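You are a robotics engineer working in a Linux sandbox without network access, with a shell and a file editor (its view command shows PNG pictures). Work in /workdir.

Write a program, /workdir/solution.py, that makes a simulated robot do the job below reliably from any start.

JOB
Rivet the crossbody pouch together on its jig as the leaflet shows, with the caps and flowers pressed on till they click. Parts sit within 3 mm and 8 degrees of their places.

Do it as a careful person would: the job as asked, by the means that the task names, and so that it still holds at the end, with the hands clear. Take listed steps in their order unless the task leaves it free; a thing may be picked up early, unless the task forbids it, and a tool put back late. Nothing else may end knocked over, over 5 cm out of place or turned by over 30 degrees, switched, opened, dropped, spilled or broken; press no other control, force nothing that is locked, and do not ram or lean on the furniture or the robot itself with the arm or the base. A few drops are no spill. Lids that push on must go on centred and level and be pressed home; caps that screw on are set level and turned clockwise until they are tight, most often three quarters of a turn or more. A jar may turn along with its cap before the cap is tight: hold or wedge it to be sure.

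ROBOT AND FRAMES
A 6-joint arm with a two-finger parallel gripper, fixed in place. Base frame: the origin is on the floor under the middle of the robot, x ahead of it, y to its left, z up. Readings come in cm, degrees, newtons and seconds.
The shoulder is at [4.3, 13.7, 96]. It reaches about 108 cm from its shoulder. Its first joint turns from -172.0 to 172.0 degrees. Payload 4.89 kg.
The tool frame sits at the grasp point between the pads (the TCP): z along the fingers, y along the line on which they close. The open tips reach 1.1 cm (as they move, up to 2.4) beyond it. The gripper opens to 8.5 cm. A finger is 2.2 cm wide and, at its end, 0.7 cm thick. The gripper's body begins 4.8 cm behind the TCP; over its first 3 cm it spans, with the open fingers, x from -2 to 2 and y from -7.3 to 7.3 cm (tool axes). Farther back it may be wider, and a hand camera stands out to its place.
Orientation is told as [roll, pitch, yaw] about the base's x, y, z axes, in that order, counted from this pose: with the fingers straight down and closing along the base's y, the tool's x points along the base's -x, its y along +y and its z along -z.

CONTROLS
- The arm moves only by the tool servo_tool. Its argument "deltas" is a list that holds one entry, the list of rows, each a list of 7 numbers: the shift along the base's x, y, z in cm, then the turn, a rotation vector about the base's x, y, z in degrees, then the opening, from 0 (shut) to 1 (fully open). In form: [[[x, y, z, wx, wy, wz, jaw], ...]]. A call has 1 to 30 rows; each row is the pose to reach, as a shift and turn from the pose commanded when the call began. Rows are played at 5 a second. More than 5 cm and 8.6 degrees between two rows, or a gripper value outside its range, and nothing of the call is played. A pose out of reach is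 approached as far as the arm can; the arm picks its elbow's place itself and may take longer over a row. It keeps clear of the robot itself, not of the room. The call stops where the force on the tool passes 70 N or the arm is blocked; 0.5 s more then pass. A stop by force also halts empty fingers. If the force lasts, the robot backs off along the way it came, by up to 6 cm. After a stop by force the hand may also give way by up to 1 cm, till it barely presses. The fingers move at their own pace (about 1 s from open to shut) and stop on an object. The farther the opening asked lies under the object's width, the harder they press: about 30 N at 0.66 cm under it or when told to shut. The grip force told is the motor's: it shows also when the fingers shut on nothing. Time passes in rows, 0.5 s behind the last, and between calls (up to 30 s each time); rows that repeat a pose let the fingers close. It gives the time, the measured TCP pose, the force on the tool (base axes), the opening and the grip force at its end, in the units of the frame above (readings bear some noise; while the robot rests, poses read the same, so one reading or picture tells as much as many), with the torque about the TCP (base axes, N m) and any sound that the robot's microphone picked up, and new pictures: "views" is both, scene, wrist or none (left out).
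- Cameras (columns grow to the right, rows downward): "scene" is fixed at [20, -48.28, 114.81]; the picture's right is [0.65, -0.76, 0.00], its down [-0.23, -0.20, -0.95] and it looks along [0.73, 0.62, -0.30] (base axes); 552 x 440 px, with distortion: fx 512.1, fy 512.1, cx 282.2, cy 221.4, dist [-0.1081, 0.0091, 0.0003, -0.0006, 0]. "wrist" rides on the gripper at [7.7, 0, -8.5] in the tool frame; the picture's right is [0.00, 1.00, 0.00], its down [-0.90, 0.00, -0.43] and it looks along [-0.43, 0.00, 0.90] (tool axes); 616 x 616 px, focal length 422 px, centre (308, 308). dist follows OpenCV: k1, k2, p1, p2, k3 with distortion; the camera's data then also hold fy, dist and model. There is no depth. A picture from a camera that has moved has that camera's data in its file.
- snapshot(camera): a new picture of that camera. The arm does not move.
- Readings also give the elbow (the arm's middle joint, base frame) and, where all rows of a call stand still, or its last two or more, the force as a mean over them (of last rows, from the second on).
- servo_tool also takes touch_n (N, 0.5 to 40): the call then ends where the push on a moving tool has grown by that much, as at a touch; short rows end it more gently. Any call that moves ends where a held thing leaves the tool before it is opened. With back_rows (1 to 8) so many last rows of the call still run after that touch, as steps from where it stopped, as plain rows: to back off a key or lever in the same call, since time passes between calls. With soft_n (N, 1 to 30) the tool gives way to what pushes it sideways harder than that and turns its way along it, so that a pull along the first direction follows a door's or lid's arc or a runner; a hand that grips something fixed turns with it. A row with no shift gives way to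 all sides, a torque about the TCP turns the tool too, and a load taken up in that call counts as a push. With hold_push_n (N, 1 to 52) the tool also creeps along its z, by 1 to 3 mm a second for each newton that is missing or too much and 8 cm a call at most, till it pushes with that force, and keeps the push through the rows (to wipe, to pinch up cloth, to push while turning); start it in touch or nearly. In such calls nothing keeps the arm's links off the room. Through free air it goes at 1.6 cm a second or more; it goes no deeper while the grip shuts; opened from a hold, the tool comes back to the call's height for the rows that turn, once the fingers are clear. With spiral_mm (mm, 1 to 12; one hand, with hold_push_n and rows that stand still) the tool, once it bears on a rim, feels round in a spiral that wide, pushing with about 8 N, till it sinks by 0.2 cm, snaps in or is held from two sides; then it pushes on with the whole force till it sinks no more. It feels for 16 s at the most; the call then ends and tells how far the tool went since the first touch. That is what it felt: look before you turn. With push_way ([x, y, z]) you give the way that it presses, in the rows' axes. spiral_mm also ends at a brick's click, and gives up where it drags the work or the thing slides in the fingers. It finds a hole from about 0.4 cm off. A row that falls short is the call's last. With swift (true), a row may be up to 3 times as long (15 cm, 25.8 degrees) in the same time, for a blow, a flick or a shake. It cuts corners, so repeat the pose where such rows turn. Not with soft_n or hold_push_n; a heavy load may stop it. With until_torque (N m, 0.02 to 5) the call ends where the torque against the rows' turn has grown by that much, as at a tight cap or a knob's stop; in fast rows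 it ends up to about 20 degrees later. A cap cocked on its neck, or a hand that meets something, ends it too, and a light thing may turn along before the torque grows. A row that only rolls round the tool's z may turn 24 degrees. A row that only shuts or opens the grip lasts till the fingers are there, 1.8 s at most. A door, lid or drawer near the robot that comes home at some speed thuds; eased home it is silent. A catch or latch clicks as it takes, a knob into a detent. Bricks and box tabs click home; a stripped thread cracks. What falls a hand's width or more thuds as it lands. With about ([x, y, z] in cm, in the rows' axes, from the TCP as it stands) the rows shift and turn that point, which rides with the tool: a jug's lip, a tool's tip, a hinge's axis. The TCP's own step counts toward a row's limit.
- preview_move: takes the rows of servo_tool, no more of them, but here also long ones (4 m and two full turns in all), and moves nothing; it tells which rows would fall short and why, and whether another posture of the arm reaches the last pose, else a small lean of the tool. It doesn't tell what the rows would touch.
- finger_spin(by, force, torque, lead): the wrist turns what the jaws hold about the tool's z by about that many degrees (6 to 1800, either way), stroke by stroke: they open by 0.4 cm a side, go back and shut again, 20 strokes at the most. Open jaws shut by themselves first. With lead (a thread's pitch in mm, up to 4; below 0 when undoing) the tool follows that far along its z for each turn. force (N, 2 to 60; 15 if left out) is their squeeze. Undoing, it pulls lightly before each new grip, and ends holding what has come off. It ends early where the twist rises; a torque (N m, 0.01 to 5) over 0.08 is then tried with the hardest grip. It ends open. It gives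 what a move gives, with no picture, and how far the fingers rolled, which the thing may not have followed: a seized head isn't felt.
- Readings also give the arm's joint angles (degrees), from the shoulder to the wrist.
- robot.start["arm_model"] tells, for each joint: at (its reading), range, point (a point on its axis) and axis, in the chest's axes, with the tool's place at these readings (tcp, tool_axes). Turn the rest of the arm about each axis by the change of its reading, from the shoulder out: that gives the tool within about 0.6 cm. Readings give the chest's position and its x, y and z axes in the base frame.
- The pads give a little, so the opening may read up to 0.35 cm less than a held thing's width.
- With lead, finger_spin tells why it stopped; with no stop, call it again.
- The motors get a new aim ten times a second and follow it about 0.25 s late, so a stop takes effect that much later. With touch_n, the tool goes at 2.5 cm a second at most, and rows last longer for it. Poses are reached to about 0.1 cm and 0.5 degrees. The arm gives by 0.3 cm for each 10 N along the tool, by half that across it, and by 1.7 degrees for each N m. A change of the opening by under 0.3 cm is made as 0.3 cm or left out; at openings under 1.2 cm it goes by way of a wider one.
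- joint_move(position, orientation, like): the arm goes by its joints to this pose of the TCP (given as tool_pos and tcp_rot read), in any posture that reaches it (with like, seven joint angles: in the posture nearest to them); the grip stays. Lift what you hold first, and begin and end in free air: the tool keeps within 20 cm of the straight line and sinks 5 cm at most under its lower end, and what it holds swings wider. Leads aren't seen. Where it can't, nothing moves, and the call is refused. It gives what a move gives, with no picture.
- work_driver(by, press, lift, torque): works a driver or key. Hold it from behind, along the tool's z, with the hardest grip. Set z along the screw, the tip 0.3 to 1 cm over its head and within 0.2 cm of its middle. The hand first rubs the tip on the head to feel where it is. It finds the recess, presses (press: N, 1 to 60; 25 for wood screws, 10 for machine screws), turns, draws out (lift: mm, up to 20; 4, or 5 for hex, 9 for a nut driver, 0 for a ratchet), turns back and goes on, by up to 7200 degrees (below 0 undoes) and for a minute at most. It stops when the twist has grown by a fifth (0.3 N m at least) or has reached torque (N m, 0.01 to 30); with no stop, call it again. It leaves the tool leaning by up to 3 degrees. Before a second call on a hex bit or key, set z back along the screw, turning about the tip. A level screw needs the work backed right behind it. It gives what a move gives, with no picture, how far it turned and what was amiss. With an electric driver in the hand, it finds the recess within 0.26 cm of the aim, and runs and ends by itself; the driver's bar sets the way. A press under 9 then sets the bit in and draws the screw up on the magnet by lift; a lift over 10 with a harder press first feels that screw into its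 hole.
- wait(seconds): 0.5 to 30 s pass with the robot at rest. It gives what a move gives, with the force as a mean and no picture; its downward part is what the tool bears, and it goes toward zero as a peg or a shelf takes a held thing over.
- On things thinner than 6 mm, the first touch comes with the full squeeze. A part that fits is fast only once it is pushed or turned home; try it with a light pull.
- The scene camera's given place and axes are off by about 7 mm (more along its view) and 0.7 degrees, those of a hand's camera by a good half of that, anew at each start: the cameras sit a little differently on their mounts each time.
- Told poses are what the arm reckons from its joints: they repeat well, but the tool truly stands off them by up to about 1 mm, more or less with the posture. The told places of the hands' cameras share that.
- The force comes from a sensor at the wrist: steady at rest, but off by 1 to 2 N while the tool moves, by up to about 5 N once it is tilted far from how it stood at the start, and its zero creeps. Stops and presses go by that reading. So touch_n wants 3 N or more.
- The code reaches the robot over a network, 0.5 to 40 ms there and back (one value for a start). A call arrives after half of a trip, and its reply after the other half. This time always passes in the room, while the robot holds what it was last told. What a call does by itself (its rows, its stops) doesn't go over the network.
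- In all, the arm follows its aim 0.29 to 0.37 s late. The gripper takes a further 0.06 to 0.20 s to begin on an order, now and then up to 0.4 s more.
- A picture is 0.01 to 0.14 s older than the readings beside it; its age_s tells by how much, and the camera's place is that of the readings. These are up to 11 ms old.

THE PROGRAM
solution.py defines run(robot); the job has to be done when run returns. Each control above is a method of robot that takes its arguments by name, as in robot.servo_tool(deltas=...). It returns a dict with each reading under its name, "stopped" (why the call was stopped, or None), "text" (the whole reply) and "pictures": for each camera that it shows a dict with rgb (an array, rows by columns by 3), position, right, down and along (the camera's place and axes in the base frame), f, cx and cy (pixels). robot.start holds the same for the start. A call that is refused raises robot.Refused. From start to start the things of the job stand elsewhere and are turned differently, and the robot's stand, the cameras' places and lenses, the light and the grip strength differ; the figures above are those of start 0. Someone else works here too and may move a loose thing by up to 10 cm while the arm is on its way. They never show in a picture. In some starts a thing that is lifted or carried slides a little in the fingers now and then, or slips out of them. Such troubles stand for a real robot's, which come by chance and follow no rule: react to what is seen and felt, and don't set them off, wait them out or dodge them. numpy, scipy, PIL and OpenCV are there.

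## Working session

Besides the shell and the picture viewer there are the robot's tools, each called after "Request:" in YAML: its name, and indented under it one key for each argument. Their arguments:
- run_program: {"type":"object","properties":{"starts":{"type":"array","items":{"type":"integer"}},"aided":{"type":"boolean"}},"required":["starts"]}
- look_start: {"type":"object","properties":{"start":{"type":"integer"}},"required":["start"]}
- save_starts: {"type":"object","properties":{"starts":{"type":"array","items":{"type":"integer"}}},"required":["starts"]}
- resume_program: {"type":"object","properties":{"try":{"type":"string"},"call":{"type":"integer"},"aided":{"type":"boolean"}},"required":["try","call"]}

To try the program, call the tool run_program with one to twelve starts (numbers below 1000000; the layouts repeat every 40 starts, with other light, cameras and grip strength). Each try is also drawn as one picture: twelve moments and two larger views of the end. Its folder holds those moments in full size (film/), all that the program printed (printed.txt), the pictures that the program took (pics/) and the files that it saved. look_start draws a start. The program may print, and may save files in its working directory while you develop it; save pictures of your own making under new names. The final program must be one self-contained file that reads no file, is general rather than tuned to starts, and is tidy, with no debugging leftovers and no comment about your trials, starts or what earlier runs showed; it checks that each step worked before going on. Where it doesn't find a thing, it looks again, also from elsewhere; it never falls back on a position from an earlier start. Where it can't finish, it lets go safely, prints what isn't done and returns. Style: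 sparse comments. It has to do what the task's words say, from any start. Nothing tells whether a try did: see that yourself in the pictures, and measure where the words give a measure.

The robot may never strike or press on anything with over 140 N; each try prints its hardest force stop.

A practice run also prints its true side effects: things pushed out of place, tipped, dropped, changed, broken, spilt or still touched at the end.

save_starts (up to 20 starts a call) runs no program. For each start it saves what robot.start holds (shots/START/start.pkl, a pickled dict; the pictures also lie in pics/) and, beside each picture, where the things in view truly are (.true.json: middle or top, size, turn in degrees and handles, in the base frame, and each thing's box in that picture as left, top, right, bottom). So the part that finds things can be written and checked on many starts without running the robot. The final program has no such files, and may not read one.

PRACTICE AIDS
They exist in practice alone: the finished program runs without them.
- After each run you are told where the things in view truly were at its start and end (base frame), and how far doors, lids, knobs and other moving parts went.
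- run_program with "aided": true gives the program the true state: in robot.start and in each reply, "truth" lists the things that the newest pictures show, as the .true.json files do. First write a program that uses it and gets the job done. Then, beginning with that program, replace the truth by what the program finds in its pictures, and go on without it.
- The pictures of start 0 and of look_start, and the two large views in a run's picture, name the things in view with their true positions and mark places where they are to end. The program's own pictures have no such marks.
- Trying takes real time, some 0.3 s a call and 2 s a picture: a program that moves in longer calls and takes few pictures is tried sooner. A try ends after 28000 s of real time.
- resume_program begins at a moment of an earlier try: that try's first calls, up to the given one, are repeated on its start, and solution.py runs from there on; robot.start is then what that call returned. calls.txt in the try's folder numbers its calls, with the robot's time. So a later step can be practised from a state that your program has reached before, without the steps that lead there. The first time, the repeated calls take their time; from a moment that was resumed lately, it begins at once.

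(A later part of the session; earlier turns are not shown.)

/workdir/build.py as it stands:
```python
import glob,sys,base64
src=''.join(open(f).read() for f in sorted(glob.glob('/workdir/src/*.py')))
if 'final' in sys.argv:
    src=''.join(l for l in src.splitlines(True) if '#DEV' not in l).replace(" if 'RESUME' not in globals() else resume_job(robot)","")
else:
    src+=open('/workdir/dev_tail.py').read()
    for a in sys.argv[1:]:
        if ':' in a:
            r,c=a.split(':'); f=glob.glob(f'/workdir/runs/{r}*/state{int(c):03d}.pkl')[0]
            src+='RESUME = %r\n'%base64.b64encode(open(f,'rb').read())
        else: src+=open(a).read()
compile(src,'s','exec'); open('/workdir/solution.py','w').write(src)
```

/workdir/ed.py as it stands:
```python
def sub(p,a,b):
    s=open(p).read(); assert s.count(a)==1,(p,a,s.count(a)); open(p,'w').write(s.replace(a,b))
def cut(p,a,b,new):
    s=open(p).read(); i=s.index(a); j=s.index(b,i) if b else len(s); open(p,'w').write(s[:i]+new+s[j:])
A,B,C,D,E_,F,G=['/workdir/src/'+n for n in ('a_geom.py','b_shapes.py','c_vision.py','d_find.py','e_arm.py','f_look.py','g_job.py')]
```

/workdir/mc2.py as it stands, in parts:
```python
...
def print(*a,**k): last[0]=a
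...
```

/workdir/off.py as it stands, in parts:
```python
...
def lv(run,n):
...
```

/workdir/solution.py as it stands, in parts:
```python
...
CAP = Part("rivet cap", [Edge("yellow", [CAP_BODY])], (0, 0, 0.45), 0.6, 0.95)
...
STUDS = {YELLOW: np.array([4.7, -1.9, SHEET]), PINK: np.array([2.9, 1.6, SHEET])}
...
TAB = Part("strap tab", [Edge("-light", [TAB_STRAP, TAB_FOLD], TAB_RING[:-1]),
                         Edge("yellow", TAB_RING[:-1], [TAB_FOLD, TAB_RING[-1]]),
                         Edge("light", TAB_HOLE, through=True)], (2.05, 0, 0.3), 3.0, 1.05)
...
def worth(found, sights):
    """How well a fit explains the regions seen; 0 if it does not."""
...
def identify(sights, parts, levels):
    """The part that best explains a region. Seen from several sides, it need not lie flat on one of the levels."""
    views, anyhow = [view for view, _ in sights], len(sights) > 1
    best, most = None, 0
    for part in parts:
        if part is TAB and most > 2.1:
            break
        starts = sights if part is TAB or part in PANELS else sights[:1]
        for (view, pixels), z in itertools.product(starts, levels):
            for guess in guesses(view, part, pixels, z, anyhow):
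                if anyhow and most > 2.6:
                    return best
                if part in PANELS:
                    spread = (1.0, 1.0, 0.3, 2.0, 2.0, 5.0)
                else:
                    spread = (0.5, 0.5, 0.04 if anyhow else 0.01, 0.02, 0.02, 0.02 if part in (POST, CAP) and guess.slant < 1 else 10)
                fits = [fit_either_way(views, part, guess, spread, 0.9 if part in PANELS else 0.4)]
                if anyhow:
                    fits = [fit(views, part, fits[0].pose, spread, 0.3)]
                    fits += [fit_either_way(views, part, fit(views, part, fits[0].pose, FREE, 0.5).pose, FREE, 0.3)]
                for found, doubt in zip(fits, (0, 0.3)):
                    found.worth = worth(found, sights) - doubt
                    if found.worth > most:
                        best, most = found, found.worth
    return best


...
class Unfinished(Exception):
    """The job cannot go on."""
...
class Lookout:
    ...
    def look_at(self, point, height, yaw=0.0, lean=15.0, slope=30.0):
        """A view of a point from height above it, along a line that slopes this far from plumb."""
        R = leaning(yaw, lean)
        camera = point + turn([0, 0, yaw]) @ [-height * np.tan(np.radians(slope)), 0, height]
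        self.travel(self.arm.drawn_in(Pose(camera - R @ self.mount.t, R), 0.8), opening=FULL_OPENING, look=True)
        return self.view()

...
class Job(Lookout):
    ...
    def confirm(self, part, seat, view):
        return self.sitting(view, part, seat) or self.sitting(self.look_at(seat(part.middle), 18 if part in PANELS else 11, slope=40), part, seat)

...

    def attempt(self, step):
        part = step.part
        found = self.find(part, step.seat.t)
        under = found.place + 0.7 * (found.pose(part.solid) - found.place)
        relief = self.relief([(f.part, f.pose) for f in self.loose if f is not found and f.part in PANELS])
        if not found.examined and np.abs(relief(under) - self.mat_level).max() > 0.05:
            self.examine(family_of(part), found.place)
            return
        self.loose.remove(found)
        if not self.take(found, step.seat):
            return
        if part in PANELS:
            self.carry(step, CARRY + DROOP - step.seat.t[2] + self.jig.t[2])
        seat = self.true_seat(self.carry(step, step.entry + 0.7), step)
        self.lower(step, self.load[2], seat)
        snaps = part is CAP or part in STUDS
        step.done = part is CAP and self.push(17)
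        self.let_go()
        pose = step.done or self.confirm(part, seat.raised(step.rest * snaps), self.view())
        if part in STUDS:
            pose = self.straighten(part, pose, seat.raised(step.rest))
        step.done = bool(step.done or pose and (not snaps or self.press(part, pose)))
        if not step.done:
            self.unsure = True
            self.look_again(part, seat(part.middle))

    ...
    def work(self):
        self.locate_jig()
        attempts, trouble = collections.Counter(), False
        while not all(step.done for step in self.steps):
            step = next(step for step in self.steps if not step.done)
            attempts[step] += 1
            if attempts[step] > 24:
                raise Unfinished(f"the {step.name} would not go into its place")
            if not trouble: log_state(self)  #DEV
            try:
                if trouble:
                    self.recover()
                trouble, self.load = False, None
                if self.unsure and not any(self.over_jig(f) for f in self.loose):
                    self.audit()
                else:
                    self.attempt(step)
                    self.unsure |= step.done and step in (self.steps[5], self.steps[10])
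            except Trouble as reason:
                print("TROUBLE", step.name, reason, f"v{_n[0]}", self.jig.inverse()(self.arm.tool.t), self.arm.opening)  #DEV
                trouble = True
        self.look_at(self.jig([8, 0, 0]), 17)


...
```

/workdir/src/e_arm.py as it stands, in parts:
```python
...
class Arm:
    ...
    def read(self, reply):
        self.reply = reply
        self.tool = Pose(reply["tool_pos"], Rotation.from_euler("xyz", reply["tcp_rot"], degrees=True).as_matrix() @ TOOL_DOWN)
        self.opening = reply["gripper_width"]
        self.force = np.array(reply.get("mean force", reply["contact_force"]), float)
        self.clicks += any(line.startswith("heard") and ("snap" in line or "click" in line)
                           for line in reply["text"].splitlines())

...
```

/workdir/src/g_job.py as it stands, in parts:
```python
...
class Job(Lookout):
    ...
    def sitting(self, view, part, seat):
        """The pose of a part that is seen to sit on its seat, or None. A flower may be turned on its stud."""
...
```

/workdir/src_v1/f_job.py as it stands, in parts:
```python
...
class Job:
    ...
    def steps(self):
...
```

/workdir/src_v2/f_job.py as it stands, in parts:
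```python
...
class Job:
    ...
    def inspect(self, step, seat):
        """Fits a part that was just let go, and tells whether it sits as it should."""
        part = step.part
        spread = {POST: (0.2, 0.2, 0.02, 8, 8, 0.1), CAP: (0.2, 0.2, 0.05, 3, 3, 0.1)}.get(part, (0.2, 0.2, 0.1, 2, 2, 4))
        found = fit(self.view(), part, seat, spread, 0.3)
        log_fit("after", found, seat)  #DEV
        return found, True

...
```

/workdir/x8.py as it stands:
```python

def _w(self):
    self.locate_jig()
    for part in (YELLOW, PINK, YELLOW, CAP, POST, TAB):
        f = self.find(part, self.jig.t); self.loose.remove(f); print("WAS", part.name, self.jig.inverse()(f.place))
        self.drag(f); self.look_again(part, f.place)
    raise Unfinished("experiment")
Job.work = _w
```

Request:
resume_program:
  try: "041_start140"
  call: 349

```text
start 140: the program ran to its end; ended at 1080 s after 72 calls; force stops 0; side effects: none; picture: runs/046_start140/film.png
truly, at the start (base frame, cm): rivet post middle [78.7, 4.8, 76.3], turned -89.0 degrees; rivet post middle [78.8, 0.6, 76.3], turned -89.0 degrees; rivet post middle [78.8, -3.6, 76.3], turned -89.0 degrees; rivet post middle [82.9, 4.8, 76.3], turned -89.0 degrees; rivet post middle [83.0, 0.6, 76.3], turned -89.0 degrees; rivet post middle [83.0, -3.6, 76.3], turned -89.0 degrees; back panel middle [86.4, 59.5, 76.2], turned -86.0 degrees; tall pocket middle [87.0, 45.5, 76.2], turned -86.0 degrees; short pocket middle [90.7, -14.4, 76.2], turned -89.0 degrees; strap tab middle [79.9, -10.6, 76.0], turned -89.0 degrees; strap tab middle [80.0, -17.6, 76.0], turned -89.0 degrees; rivet cap middle [87.1, 4.9, 76.0], turned -89.0 degrees; rivet cap middle [87.2, 0.7, 76.0], turned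 -89.0 degrees; rivet cap middle [87.2, -3.5, 76.0], turned -89.0 degrees; rivet cap middle [91.3, 4.9, 76.0], turned -89.0 degrees; rivet cap middle [91.4, 0.7, 76.0], turned -89.0 degrees
truly, at the end (base frame, cm): back panel middle [94.1, 21.5, 77.1], turned -90.0 degrees; tall pocket middle [92.2, 21.5, 77.3], turned -90.0 degrees; short pocket middle [90.2, 21.5, 77.6], turned -90.0 degrees; strap tab middle [98.7, 28.1, 77.5], turned 91.0 degrees; strap tab middle [98.8, 15.0, 77.5], turned -91.0 degrees; rivet cap middle [98.8, 17.1, 77.7], turned -22.0 degrees; rivet cap middle [94.8, 25.9, 77.7], turned -87.0 degrees; rivet cap middle [85.3, 25.9, 77.7], turned -88.0 degrees; rivet cap middle [98.8, 25.9, 77.7], turned 180.0 degrees; rivet cap middle [94.8, 17.1, 77.7], turned -90.0 degrees; rivet cap middle [85.3, 17.1, 77.7], turned -89.0 degrees; felt flower middle [88.3, 23.1, 77.8], turned -90.0 degrees; felt flower middle [90.1, 19.6, 77.8], turned -92.0 degrees; rivet jig middle [94.0, 21.5, 76.1], turned -90.0 degrees; crossbody pouch leaflet middle [118.5, 21.5, 88.3], turned -90.0 degrees; rivet tray middle [86.7, -6.9, 75.6], turned -89.0 degrees
Done: the pouch is riveted together.
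```

```bash
cd /workdir && grep -E "DRAG|touched|dragged|RESCUE|EXAM|TROUBLE|NOGRIP|  !" runs/046_start140/log.txt | cut -c1-170 | head -20
```

```text
RESCUE yellow flower (2.15, 0.95, 0.0) 0.15 -120 -42 0 to [ -3.94 -17.91   1.89]
   ! 868.4 ['stopped in row 6: the held thing left the tool; the commanded pose is now the measured one'] [ 0.4 -0.6 -1. ]
TROUBLE yellow flower the part left the fingers v142 [  6.84 -16.49   6.41] 1.4
EXAMINED v147 yellow flower [ 10.79 -10.8   -0.88] [('yellow flower', array([ 10.77, -11.38,   0.12]), 148, 133, 2.11)]
EXAMINED v150 rivet post [ 10.79 -10.8   -0.88] []
RESCUE yellow flower (3.0, 1.1, 0.0) 0.0 -180 18.0 0 to [ -2.67 -21.01   1.79]
EXAMINED v155 yellow flower [ -3.22 -19.79  -0.41] [('yellow flower', array([ -3.28, -19.85,   0.26]), 180, -49, 2.41)]
RESCUE yellow flower (2.15, -0.3, 0.0) 0.0 180 -60 108 to [ -6.71 -21.07   1.61]
EXAMINED v160 yellow flower [ -5.81 -20.94  -0.18] [('yellow flower', array([ -5.87, -21.  ,  -0.79]), 0, -16, 2.04)]
   ! 1046.0 ['heard: snap'] [-0.8 -0.9 19.5]
   ! 1073.9 ['heard: snap'] [-0.8 -1.5 17.8]
```

```bash
cd /workdir && python build.py x8.py
```

```text
(no output)
```

Request:
run_program:
  starts: [148]

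```text
start 148: the program ran to its end; ended at 243 s after 65 calls; force stops 0; side effects: none; picture: runs/047_start148/film.png
truly, at the start (base frame, cm): rivet post middle [64.1, -9.8, 76.3], turned -88.0 degrees; rivet post middle [64.2, -14.0, 76.3], turned -88.0 degrees; rivet post middle [64.3, -18.2, 76.3], turned -88.0 degrees; rivet post middle [68.3, -9.7, 76.3], turned -88.0 degrees; rivet post middle [68.4, -13.9, 76.3], turned -88.0 degrees; rivet post middle [68.5, -18.1, 76.3], turned -88.0 degrees; back panel middle [71.4, 42.9, 76.2], turned -89.0 degrees; tall pocket middle [71.3, 28.9, 76.2], turned -89.0 degrees; short pocket middle [76.4, -28.7, 76.2], turned -88.0 degrees; strap tab middle [65.6, -25.2, 76.0], turned -88.0 degrees; strap tab middle [65.8, -32.2, 76.0], turned -88.0 degrees; rivet cap middle [72.5, -9.5, 76.0], turned -88.0 degrees; rivet cap middle [72.6, -13.7, 76.0], turned -88.0 degrees; rivet cap middle [72.7, -17.9, 76.0], turned -88.0 degrees; rivet cap middle [76.7, -9.4, 76.0], turned -88.0 degrees; rivet cap middle [76.8, -13.6, 76.0], turned -88.0 degrees
truly, at the end (base frame, cm): rivet post middle [64.1, -9.8, 76.3], turned -88.0 degrees; rivet post middle [64.2, -14.0, 76.3], turned -88.0 degrees; rivet post middle [64.3, -18.2, 76.3], turned -88.0 degrees; rivet post middle [67.5, -11.1, 75.9], turned -7.0 degrees; rivet post middle [68.4, -13.9, 76.3], turned -88.0 degrees; rivet post middle [68.5, -18.1, 76.3], turned -88.0 degrees; back panel middle [71.4, 42.9, 76.2], turned -89.0 degrees; tall pocket middle [71.3, 28.9, 76.2], turned -89.0 degrees; short pocket middle [76.4, -28.7, 76.2], turned -88.0 degrees; strap tab middle [67.1, -25.3, 76.0], turned -90.0 degrees; strap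 tab middle [65.8, -32.2, 76.0], turned -88.0 degrees; rivet cap middle [69.0, -11.8, 76.0], turned -92.0 degrees; rivet cap middle [72.7, -17.9, 76.0], turned -88.0 degrees; rivet cap middle [76.6, -9.4, 76.0], turned -88.0 degrees; rivet cap middle [76.8, -13.6, 76.0], turned -88.0 degrees; rivet cap middle [76.9, -17.8, 76.0], turned -88.0 degrees
Not done: post 1, post 2, post 3, post 4, post 5, post 6, back panel, tall pocket, short pocket, left tab, right tab, cap 1, cap 2, cap 3, cap 4, cap 5, cap 6, yellow flower, pink flower (experiment).
```

```bash
cd /workdir && python build.py && grep -E "WAS|DRAG|touched|dragged|EXAM|TROUBLE|  !" runs/047_start148/log.txt | cut -c1-190 | head -50
```

```text
WAS yellow flower [ 10.48 -22.59  -0.18]
DRAG [-0.87  0.5   0.  ] [ 80.65 -16.1   79.04]
   ! 29.9 ['stopped in row 11: the force on the tool changed by as much as was asked; the commanded pose now lies on the r'] [-0.5 -0.1  1.2]
  touched [ 0.01 -0.04  0.01] [-0.5 -0.1  1.2]
  dragged [-1.82  1.04 -0.16] [ 2.2 -0.9  4.8]
EXAMINED v13 yellow flower [  9.47 -22.    -0.18] [('yellow flower', array([  9.37, -21.91,  -0.78]), 0, 1, 2.06)]
WAS pink flower [ 10.33 -16.59  -0.18]
DRAG [-0.87 -0.5   0.  ] [ 80.53 -10.1   79.04]
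   ! 75.8 ['stopped in row 9: the force on the tool changed by as much as was asked; the commanded pose now lies on the ro'] [0.1 0.2 1. ]
  touched [-0.06  0.05  0.02] [0.1 0.2 1. ]
  dragged [-1.95 -0.99 -0.13] [1.4 1.1 3.3]
EXAMINED v18 pink flower [  9.3  -17.15  -0.18] [('pink flower', array([  9.22, -17.09,  -0.91]), 0, 2, 2.62)]
WAS yellow flower [  9.37 -21.91  -0.08]
DRAG [-0.5  -0.87  0.  ] [ 79.54 -15.42  79.14]
   ! 104.3 ['stopped in row 9: the force on the tool changed by as much as was asked; the commanded pose now lies on the ro'] [0.  0.3 0.9]
  touched [ 0.01 -0.02 -0.07] [0.  0.3 0.9]
  dragged [-1.12 -1.87 -0.26] [0.3 0.9 1.6]
EXAMINED v23 yellow flower [  9.04 -22.93  -0.18] [('yellow flower', array([  8.92, -22.84,  -0.77]), 0, 1, 2.11)]
WAS rivet cap [  2.37 -16.07  -0.43]
DRAG [-0.5  -0.87  0.  ] [72.57 -9.53 78.89]
   ! 143.3 ['stopped in row 10: the force on the tool changed by as much as was asked; the commanded pose now lies on the r'] [0.5 0.5 0.8]
  touched [ 0.02  0.   -0.07] [0.5 0.5 0.8]
  dragged [-1.05 -1.89 -0.  ] [1.6 1.1 4.2]
EXAMINED v28 rivet post [  1.72 -17.25  -0.43] [('rivet cap', array([  1.65, -17.23,  -0.94]), 0, 0, 2.52)]
WAS rivet post [ -1.89 -16.24  -0.08]
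DRAG [-0.5  -0.87  0.  ] [68.31 -9.69 79.6 ]
   ! 174.2 ['stopped in row 9: the force on the tool changed by as much as was asked; the commanded pose now lies on the ro'] [-0.5  0.4  0.9]
  touched [-0.04 -0.07 -0.05] [-0.5  0.4  0.9]
  dragged [-1.15 -1.95 -0.68] [0.  0.4 0. ]
EXAMINED v33 rivet post [ -2.74 -17.54  -0.38] [('rivet post', array([ -2.36, -16.88,  -0.22]), 106, -118, 2.47)]
EXAMINED v36 rivet post [ -1.14 -18.31  -0.43] [('rivet cap', array([ -1.21, -18.29,  -0.91]), 0, 0, 2.54)]
WAS strap tab [ -4.59 -31.67  -0.58]
DRAG [1. 0. 0.] [ 65.53 -25.09  78.94]
   ! 218.4 ['stopped in row 9: the force on the tool changed by as much as was asked; the commanded pose now lies on the ro'] [-0.2  0.4  0.4]
  touched [-0.03  0.   -0.04] [-0.2  0.4  0.4]
  dragged [ 2.21  0.01 -0.15] [-1.7  1.1  3.1]
EXAMINED v41 rivet post [ -3.07 -31.81  -0.58] [('strap tab', array([ -3.02, -29.75,  -0.92]), 0, -90, 2.7)]
```

```bash
cd /workdir && ls -d runs/03[2-9]* runs/04* | wc -l; grep -H "^BAD" runs/03[2-9]*/log.txt runs/04*/log.txt | cut -c6-150; grep -H "NOTE straighten" runs/03[2-9]*/log.txt runs/04*/log.txt | wc -l; grep -h "^TROUBLE" runs/03[2-9]*/log.txt runs/04*/log.txt | sed -E 's/ v[0-9]+.*//; s/TROUBLE //; s/[0-9]//' | sort | uniq -c | sort -rn | head -40
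```

```text
77
032_start80/log.txt:BAD v37 short pocket [-0.06  0.07  0.01] 0.2462508311526809 0.12789123085755705 [0.57 0.93]
032_start80/log.txt:BAD v38 short pocket [-0.05  0.09  0.04] 1.9454342554806092 0.058928352120545924 [0.77 0.63]
034_start82/log.txt:BAD v55 strap tab [ 0.23 -0.09  0.14] 3.8477059627269194 -3.695623351535403 [0.22 0.75]
034_start82/log.txt:BAD v56 strap tab [ 0.33 -0.02  0.16] 4.19358517485505 -2.0637509232913374 [0.28 0.71]
034_start82/log.txt:BAD v105 strap tab [ 0.33 -0.03 -0.13] 1.3287261428799853 -0.8226154825939318 [0.25 0.71]
034_start82/log.txt:BAD v106 strap tab [ 0.01 -0.17  0.66] 4.0068696365257015 0.854689205780403 [0.41 0.98]
039_start162/log.txt:BAD v37 rivet post [ 0.21 -0.02  0.02] 9.087359897753196 0.006643289648195605 [0.81]
040_start169/log.txt:BAD v30 rivet post [0.13 0.   0.01] 8.703156966798815 0.04611670873174489 [0.85]
040_start169/log.txt:BAD v47 rivet post [ 0.2  -0.01  0.01] 7.702273941233643 0.015236584197850789 [0.85]
4
    113 post  the part left the fingers
     93 cap  the part left the fingers
     45 post  the rivet post is not where it was
     40 cap  the rivet cap is not where it was
     23 right tab the part left the fingers
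     23 left tab the part left the fingers
     22 pink flower the part left the fingers
     21 short pocket the part left the fingers
     16 yellow flower the part left the fingers
     15 tall pocket the part left the fingers
     13 back panel the part left the fingers
     12 cap  the cap 1 will not go in
     11 cap  the cap 4 will not go in
     11 cap  the cap 2 will not go in
     10 cap  the cap 6 will not go in
     10 cap  the cap 3 will not go in
      9 post  the fingers missed the rivet post
      5 yellow flower the fingers missed the yellow flower
      3 the fingers missed the yellow flower
      3 the fingers missed the pink flower
      3 left tab the left tab will not go in
      3 cap  the rivet cap has slid in the fingers
      2 post  something is in the fingers' way
      2 pink flower the pink flower is not where it was
      2 pink flower the fingers missed the pink flower
      2 cap  the fingers missed the rivet cap
      1 short pocket the short pocket is not held as it should be
      1 right tab the strap tab is not where it was
      1 left tab the strap tab is not where it was
      1 left tab something is in the fingers' way
      1 cap  something is in the fingers' way
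```

```bash
cd /workdir && grep -c "will not go in" runs/03[2-9]*/log.txt runs/04*/log.txt | grep -v ":0"; grep -c "post is not where\|cap is not where" runs/03[2-9]*/log.txt runs/04*/log.txt | grep -v ":0" | cut -c6-; grep -n -A12 "BAD v37" runs/032_start80/log.txt | cut -c1-160
```

```text
runs/032_start90/log.txt:1
runs/034_start82/log.txt:3
runs/037_start128/log.txt:11
runs/037_start130/log.txt:10
runs/037_start131/log.txt:11
runs/037_start132/log.txt:11
runs/037_start134/log.txt:10
032_start81/log.txt:1
032_start85/log.txt:1
032_start91/log.txt:1
035_start100/log.txt:1
035_start103/log.txt:1
035_start94/log.txt:1
035_start95/log.txt:1
035_start97/log.txt:1
036_start127/log.txt:1
037_start123/log.txt:2
037_start131/log.txt:1
037_start134/log.txt:1
038_start162/log.txt:11
038_start163/log.txt:11
038_start169/log.txt:12
038_start170/log.txt:11
038_start175/log.txt:11
038_start183/log.txt:14
039_start170/log.txt:1
041_start140/log.txt:1
101:BAD v37 short pocket [-0.06  0.07  0.01] 0.2462508311526809 0.12789123085755705 [0.57 0.93]
102-after v38 short pocket [85.21 16.6  76.91] d [-0.05  0.12  0.05] [-1.94 -0.06  0.06] [0.77 0.63 0.92] [341 465  62]
103-BAD v38 short pocket [-0.05  0.09  0.04] 1.9454342554806092 0.058928352120545924 [0.77 0.63]
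104-note v39 [('spo', 4.7, 0.1), ('rca', -4.2, -17.0)] odd []
105-EXAMINED v42 back panel [4.69 0.08 0.76] [('short pocket', array([-0.07,  0.07,  0.56]), 0, 0, 2.65)]
106-== step 8 call 100 t 216.0
107-plan short pocket 0.9 18.0 0 0 0.37
108-close v43 short pocket [85.2  16.6  76.89] d [ 0.   -0.    0.01] [-0.26 -0.64 -0.11] [0.67 0.95 0.99] [392 488 103]
109-plan short pocket 0.9 18.0 0 0 0.37
110-grip short pocket 1.6 42.9 [0.05 0.03 0.05] [-0.65  0.09  0.38] 59.6
111-hand v44 short pocket [85.42 16.42 78.42] d [ 0.07 -0.01 -0.05] [0.39 0.17 0.19] [1.   0.55 0.52] [416 452  69]
112-  twist 0.1894957287879322 0.6049834026125225
113-  probe [0. 0. 0.] [-0.01 -0.03  1.07] [ 0.01 -0.02  0.46] [ 0.03  0.26 -0.21] [-0.8  0.   0.2]
```

```bash
cd /workdir && cat > /tmp/fin.py <<'E'
exec(open('off.py').read())
import io,contextlib,os,time
rows=[]
for d in sorted(glob.glob('runs/03[25]*')+glob.glob('runs/04[0146]*')):
    L=open(d+'/log.txt').read()
    if 'Done: the' not in L: continue
    n=int(sorted(glob.glob(d+'/v*.pkl'))[-1][-7:-4]); v=lv(os.path.basename(d),n); j=v.job
    out=[];t=time.time()
    for s in j.steps[9:]:
        b=io.StringIO()
        with contextlib.redirect_stdout(b): p=j.sitting(v,s.part,s.seat)
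        out.append('.' if p else 'X')
        if not p: rows.append((d,s.name,b.getvalue().splitlines()[-1]))
    print(d[5:],''.join(out),round(time.time()-t,1))
for r in rows[:25]: print(r)
E
python /tmp/fin.py 2>&1 | cut -c1-170
```

```text
032_start80 .......... 0.3
032_start81 .......... 0.3
032_start83 .......... 0.3
032_start84 .......... 0.3
032_start85 .......... 0.3
032_start86 .......... 0.3
032_start87 .......... 0.3
032_start88 .......... 0.3
032_start89 .......... 0.3
032_start90 .......... 0.3
032_start91 .......... 0.3
035_start100 .......... 0.3
035_start101 .......... 0.3
035_start102 .......... 0.3
035_start103 .......... 0.3
035_start92 .......... 0.3
035_start93 .......... 0.3
035_start94 .......... 0.3
035_start95 .......... 0.3
035_start96 .......... 0.3
035_start97 .......... 0.3
035_start98 .......... 0.3
035_start99 .......... 0.3
040_start163 .......... 0.3
040_start169 .......... 0.3
040_start203 .......... 0.3
040_start209 .......... 0.3
041_start135 .......... 0.3
041_start138 .......... 0.3
041_start139 .......... 0.3
041_start141 .......... 0.3
041_start142 .......... 0.3
044_start136 .......... 0.3
044_start137 .......... 0.3
044_start140 .......... 0.3
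044_start143 .......... 0.3
044_start144 .......... 0.3
044_start146 .......... 0.3
044_start147 .......... 0.3
046_start140 .......... 0.3
```

```bash
cd /workdir && python - <<'E'
from ed import *
sub(D,'''                    found.worth = worth(found, sights) - doubt
                    if found.worth > most:
                        best, most = found, found.worth
''','''                    value = worth(found, sights) - doubt
                    found.worth = value  #DEV
                    if value > most:
                        best, most = found, value
''')
sub(G,'''        self.look_at(self.jig([8, 0, 0]), 17)
''','''        self.inspect()
''')
sub(G,'''    def attempt(self, step):''','''    def inspect(self):
        """Draws the hand clear and looks over the finished pouch."""
        view = self.look_at(self.jig([8, 0, 0]), 17)
        for step in self.steps:
            if step.part in (TAB, CAP, *STUDS):
                step.done = bool(self.confirm(step.part, step.seat, view))
        if not all(step.done for step in self.steps):
            raise Unfinished("the last look does not show everything in its place")

    def attempt(self, step):''')
E
python build.py final && wc solution.py && awk '{ if (length($0)>125) print NR": "length($0) }' solution.py | wc -l && awk '{ if (length($0)>130) print NR": "$0 }' solution.py; python -m pyflakes solution.py 2>&1 | head; grep -n "print\|open(\|log_\|RESUME\|DEV" solution.py
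```

```text
 1534  9486 77646 solution.py
16
581:     return fit(views, part, found.pose * Pose(UP * part.height, turn([180, 0, 0])), spread, 0.3) if belied(views, found) else found
610:                     spread = (0.5, 0.5, 0.04 if anyhow else 0.01, 0.02, 0.02, 0.02 if part in (POST, CAP) and guess.slant < 1 else 10)
673:         if len(sights) < 2 or key in tried or len(tried) > 5 or any(apart(seed, f.place) < max(link / 1.5, f.part.radius) for f in found):
679:         best = identify(sights, parts, levels) or identify(sights, parts, [np.clip(middle[2], under.min(), under.max() + 2) - 0.5])
1018:             odd = self.survey(place) if place in (1, -1) else self.note(self.look_at(self.jig([place[0], place[1] * home, -1]), 20, slope=36))
1110:                 and not any(np.linalg.norm(pick.t - p.t) < 0.4 and np.linalg.norm(turn_of(pick.R @ p.R.T)) < 9 for p in self.barred))
1253:         way = min(circle(1.0, 0, n=12), key=lambda way: np.maximum(relief(np.array([ground + way, ground + 2 * way])), heights.min()).mean())
1417:         return self.sitting(view, part, seat) or self.sitting(self.look_at(seat(part.middle), 18 if part in PANELS else 11, slope=40), part, seat)
1437:         open_steps = [s for s in self.steps if s.done and (s.part is POST and BACK not in done or s.part is TAB and done.count(CAP) < 2)]
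python3.13: No module named pyflakes
1268:        footprint = np.vstack([box(*np.linspace(corners.min(0) - room, corners.max(0) + room, count).T, (0,))
1278:                bumps = np.mean(np.abs(relief(rest(footprint) + (shifts @ tray.R.T)[:, None]) - self.mat_level), axis=1)
1530:        print(f"Not done: {', '.join(left) or 'the last look'} ({reason}).")
1534:        print("Done: the pouch is riveted together.")
```

```bash
cd /workdir && for f in src/*.py; do awk -v f=$f '!/#DEV/ { if (length($0)>120) print f":"NR": "$0 }' $f; done; python - <<'E'
import ast,collections,re
s=open('/workdir/solution.py').read(); t=ast.parse(s)
names=collections.Counter(re.findall(r'[A-Za-z_]\w*',s))
for n in ast.walk(t):
    if isinstance(n,(ast.FunctionDef,ast.ClassDef)) and names[n.name]<2: print('unused def',n.name)
    if isinstance(n,ast.Name) and isinstance(n.ctx,ast.Store) and names[n.id]<2: print('unused',n.id)
    if isinstance(n,ast.Attribute) and isinstance(n.ctx,ast.Store) and names[n.attr]<2: print('unused attr',n.attr)
for f in ast.walk(t):
    if isinstance(f,ast.FunctionDef):
        st={n.id for n in ast.walk(f) if isinstance(n,ast.Name) and isinstance(n.ctx,ast.Store)}|{a.arg for a in f.args.args}
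        ld={n.id for n in ast.walk(f) if isinstance(n,ast.Name) and isinstance(n.ctx,ast.Load)}
        if st-ld-{'_','self'}: print(f.name,st-ld)
for m in 'gold yellow rust pink tan brown red green blue magenta white light'.split(): print(m,s.count('"%s"'%m)+s.count('"-%s"'%m),end='; ')
E
```

```text
src/b_shapes.py:65: RING = Part("socket ring", [Edge("rust", [circle(0.86, 0, n=36)]), Edge("-rust", [circle(0.72, 0, n=36)])], (0, 0, 0), 0.9, 0)
src/b_shapes.py:69: POST_TIP = Part("post's tip", [Edge("yellow", [lathe([(0.247, 1.0), (0.247, 1.45), (0.147, 1.66)])], [circle(0.3, 0.95)])],
src/b_shapes.py:147:     return np.vstack([a + shares * (b - a) for piece in finger_shapes(opening) for a, b in itertools.combinations(piece, 2)])
src/c_vision.py:183:             rows.append(np.c_[pull, np.radians(np.cross(world - pivot, pull)), np.tile(np.eye(len(edges))[k], (len(q), 1))])
src/d_find.py:26:     border = np.vstack([np.linspace(a, b, 1 + int(4 * n)) for a, b, n in zip(corners, np.roll(corners, -1, axis=0), lengths)])
src/d_find.py:118:     return fit(views, part, found.pose * Pose(UP * part.height, turn([180, 0, 0])), spread, 0.3) if belied(views, found) else found
src/d_find.py:147:                     spread = (0.5, 0.5, 0.04 if anyhow else 0.01, 0.02, 0.02, 0.02 if part in (POST, CAP) and guess.slant < 1 else 10)
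src/d_find.py:203:     seeds = sorted((place for group in seen for place, _ in group if apart(place, spot) < reach), key=lambda p: apart(p, spot))
src/d_find.py:206:         nearest = [(view, *min(group, key=lambda region: apart(region[0], seed))) for view, group in zip(views, seen) if group]
src/d_find.py:211:         if len(sights) < 2 or key in tried or len(tried) > 5 or any(apart(seed, f.place) < max(link / 1.5, f.part.radius) for f in found):
src/d_find.py:217:         best = identify(sights, parts, levels) or identify(sights, parts, [np.clip(middle[2], under.min(), under.max() + 2) - 0.5])
src/e_arm.py:31:         self.tool = Pose(reply["tool_pos"], Rotation.from_euler("xyz", reply["tcp_rot"], degrees=True).as_matrix() @ TOOL_DOWN)
src/f_look.py:159:                if not any(f.part in family and apart(f.place, spot) < (3 if family is PANELS else 0.8) for f in self.loose)]
src/f_look.py:170:             mats = [view.on_plane(p, self.mat_level) for p in view.blobs(view["green"] > 0.04, self.mat_level, 20, 1000)]
src/f_look.py:192:             self.loose = [f for f in self.loose if f.part is not found.part or apart(f.place, found.place) > 1] + [found]
src/f_look.py:204:             seen = any(f.examined and f.part in family and apart(f.place, place) < max(f.part.radius, 1) for f in self.loose)
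src/f_look.py:214:         for place in (home, (7, 0), (-4, 13), (9, 18), (-4, 36), (9, 38), -home, (-4, -4), (9, -16), (-4, -18), (3, 48)):
src/f_look.py:217:             odd = self.survey(place) if place in (1, -1) else self.note(self.look_at(self.jig([place[0], place[1] * home, -1]), 20, slope=36))
src/g_job.py:1: PROBES = np.vstack([np.zeros(3), circle(0.11, 0, n=6)[[3, 0, 2, 5, 4, 1]], circle(0.21, 0, n=10)[[5, 0, 6, 1, 4, 9, 7, 2, 3, 8]]])
src/g_job.py:71:                 and not any(np.linalg.norm(pick.t - p.t) < 0.4 and np.linalg.norm(turn_of(pick.R @ p.R.T)) < 9 for p in self.barred))
src/g_job.py:158:                 yield TURNING_OVER, Pose(frame.t, yaw=self.jig.yaw + wrap(pose.yaw - self.jig.yaw, 60) + yaw), 180, -60, 108
src/g_job.py:161:             for lean, grip in itertools.product((LEAN, 8, 28, 38, 46, -30, -42), [GRIPS[part]] + [BY_RING] * (part is TAB)):
src/g_job.py:221:         way = min(circle(1.0, 0, n=12), key=lambda way: np.maximum(relief(np.array([ground + way, ground + 2 * way])), heights.min()).mean())
src/g_job.py:311:                 self.arm.reaches(goal, 0.1) and self.relief(self.seated).clearance(goal.raised(step.rest), grip.width) > -0.05):
src/g_job.py:386:         spread = {POST: (0.2, 0.2, 0.02, 8, 8, 0.1), CAP: (0.2, 0.2, 0.05, 3, 3, 0.1)}.get(part, (0.2, 0.2, 0.1, 2, 2, 4))
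src/g_job.py:392:                 and found.pose.slant < (1.3 if part in PANELS else 6.5) and abs(wrap(found.pose.yaw - seat.yaw)) < twist)
src/g_job.py:397:         return self.sitting(view, part, seat) or self.sitting(self.look_at(seat(part.middle), 18 if part in PANELS else 11, slope=40), part, seat)
src/g_job.py:419:         open_steps = [s for s in self.steps if s.done and (s.part is POST and BACK not in done or s.part is TAB and done.count(CAP) < 2)]
unused def run
unused def __mul__
unused def __getitem__
blobs {'count'}
in_hand {'grip'}
gold 4; yellow 6; rust 3; pink 2; tan 2; brown 2; red 4; green 2; blue 3; magenta 4; white 4; light 6; 
```

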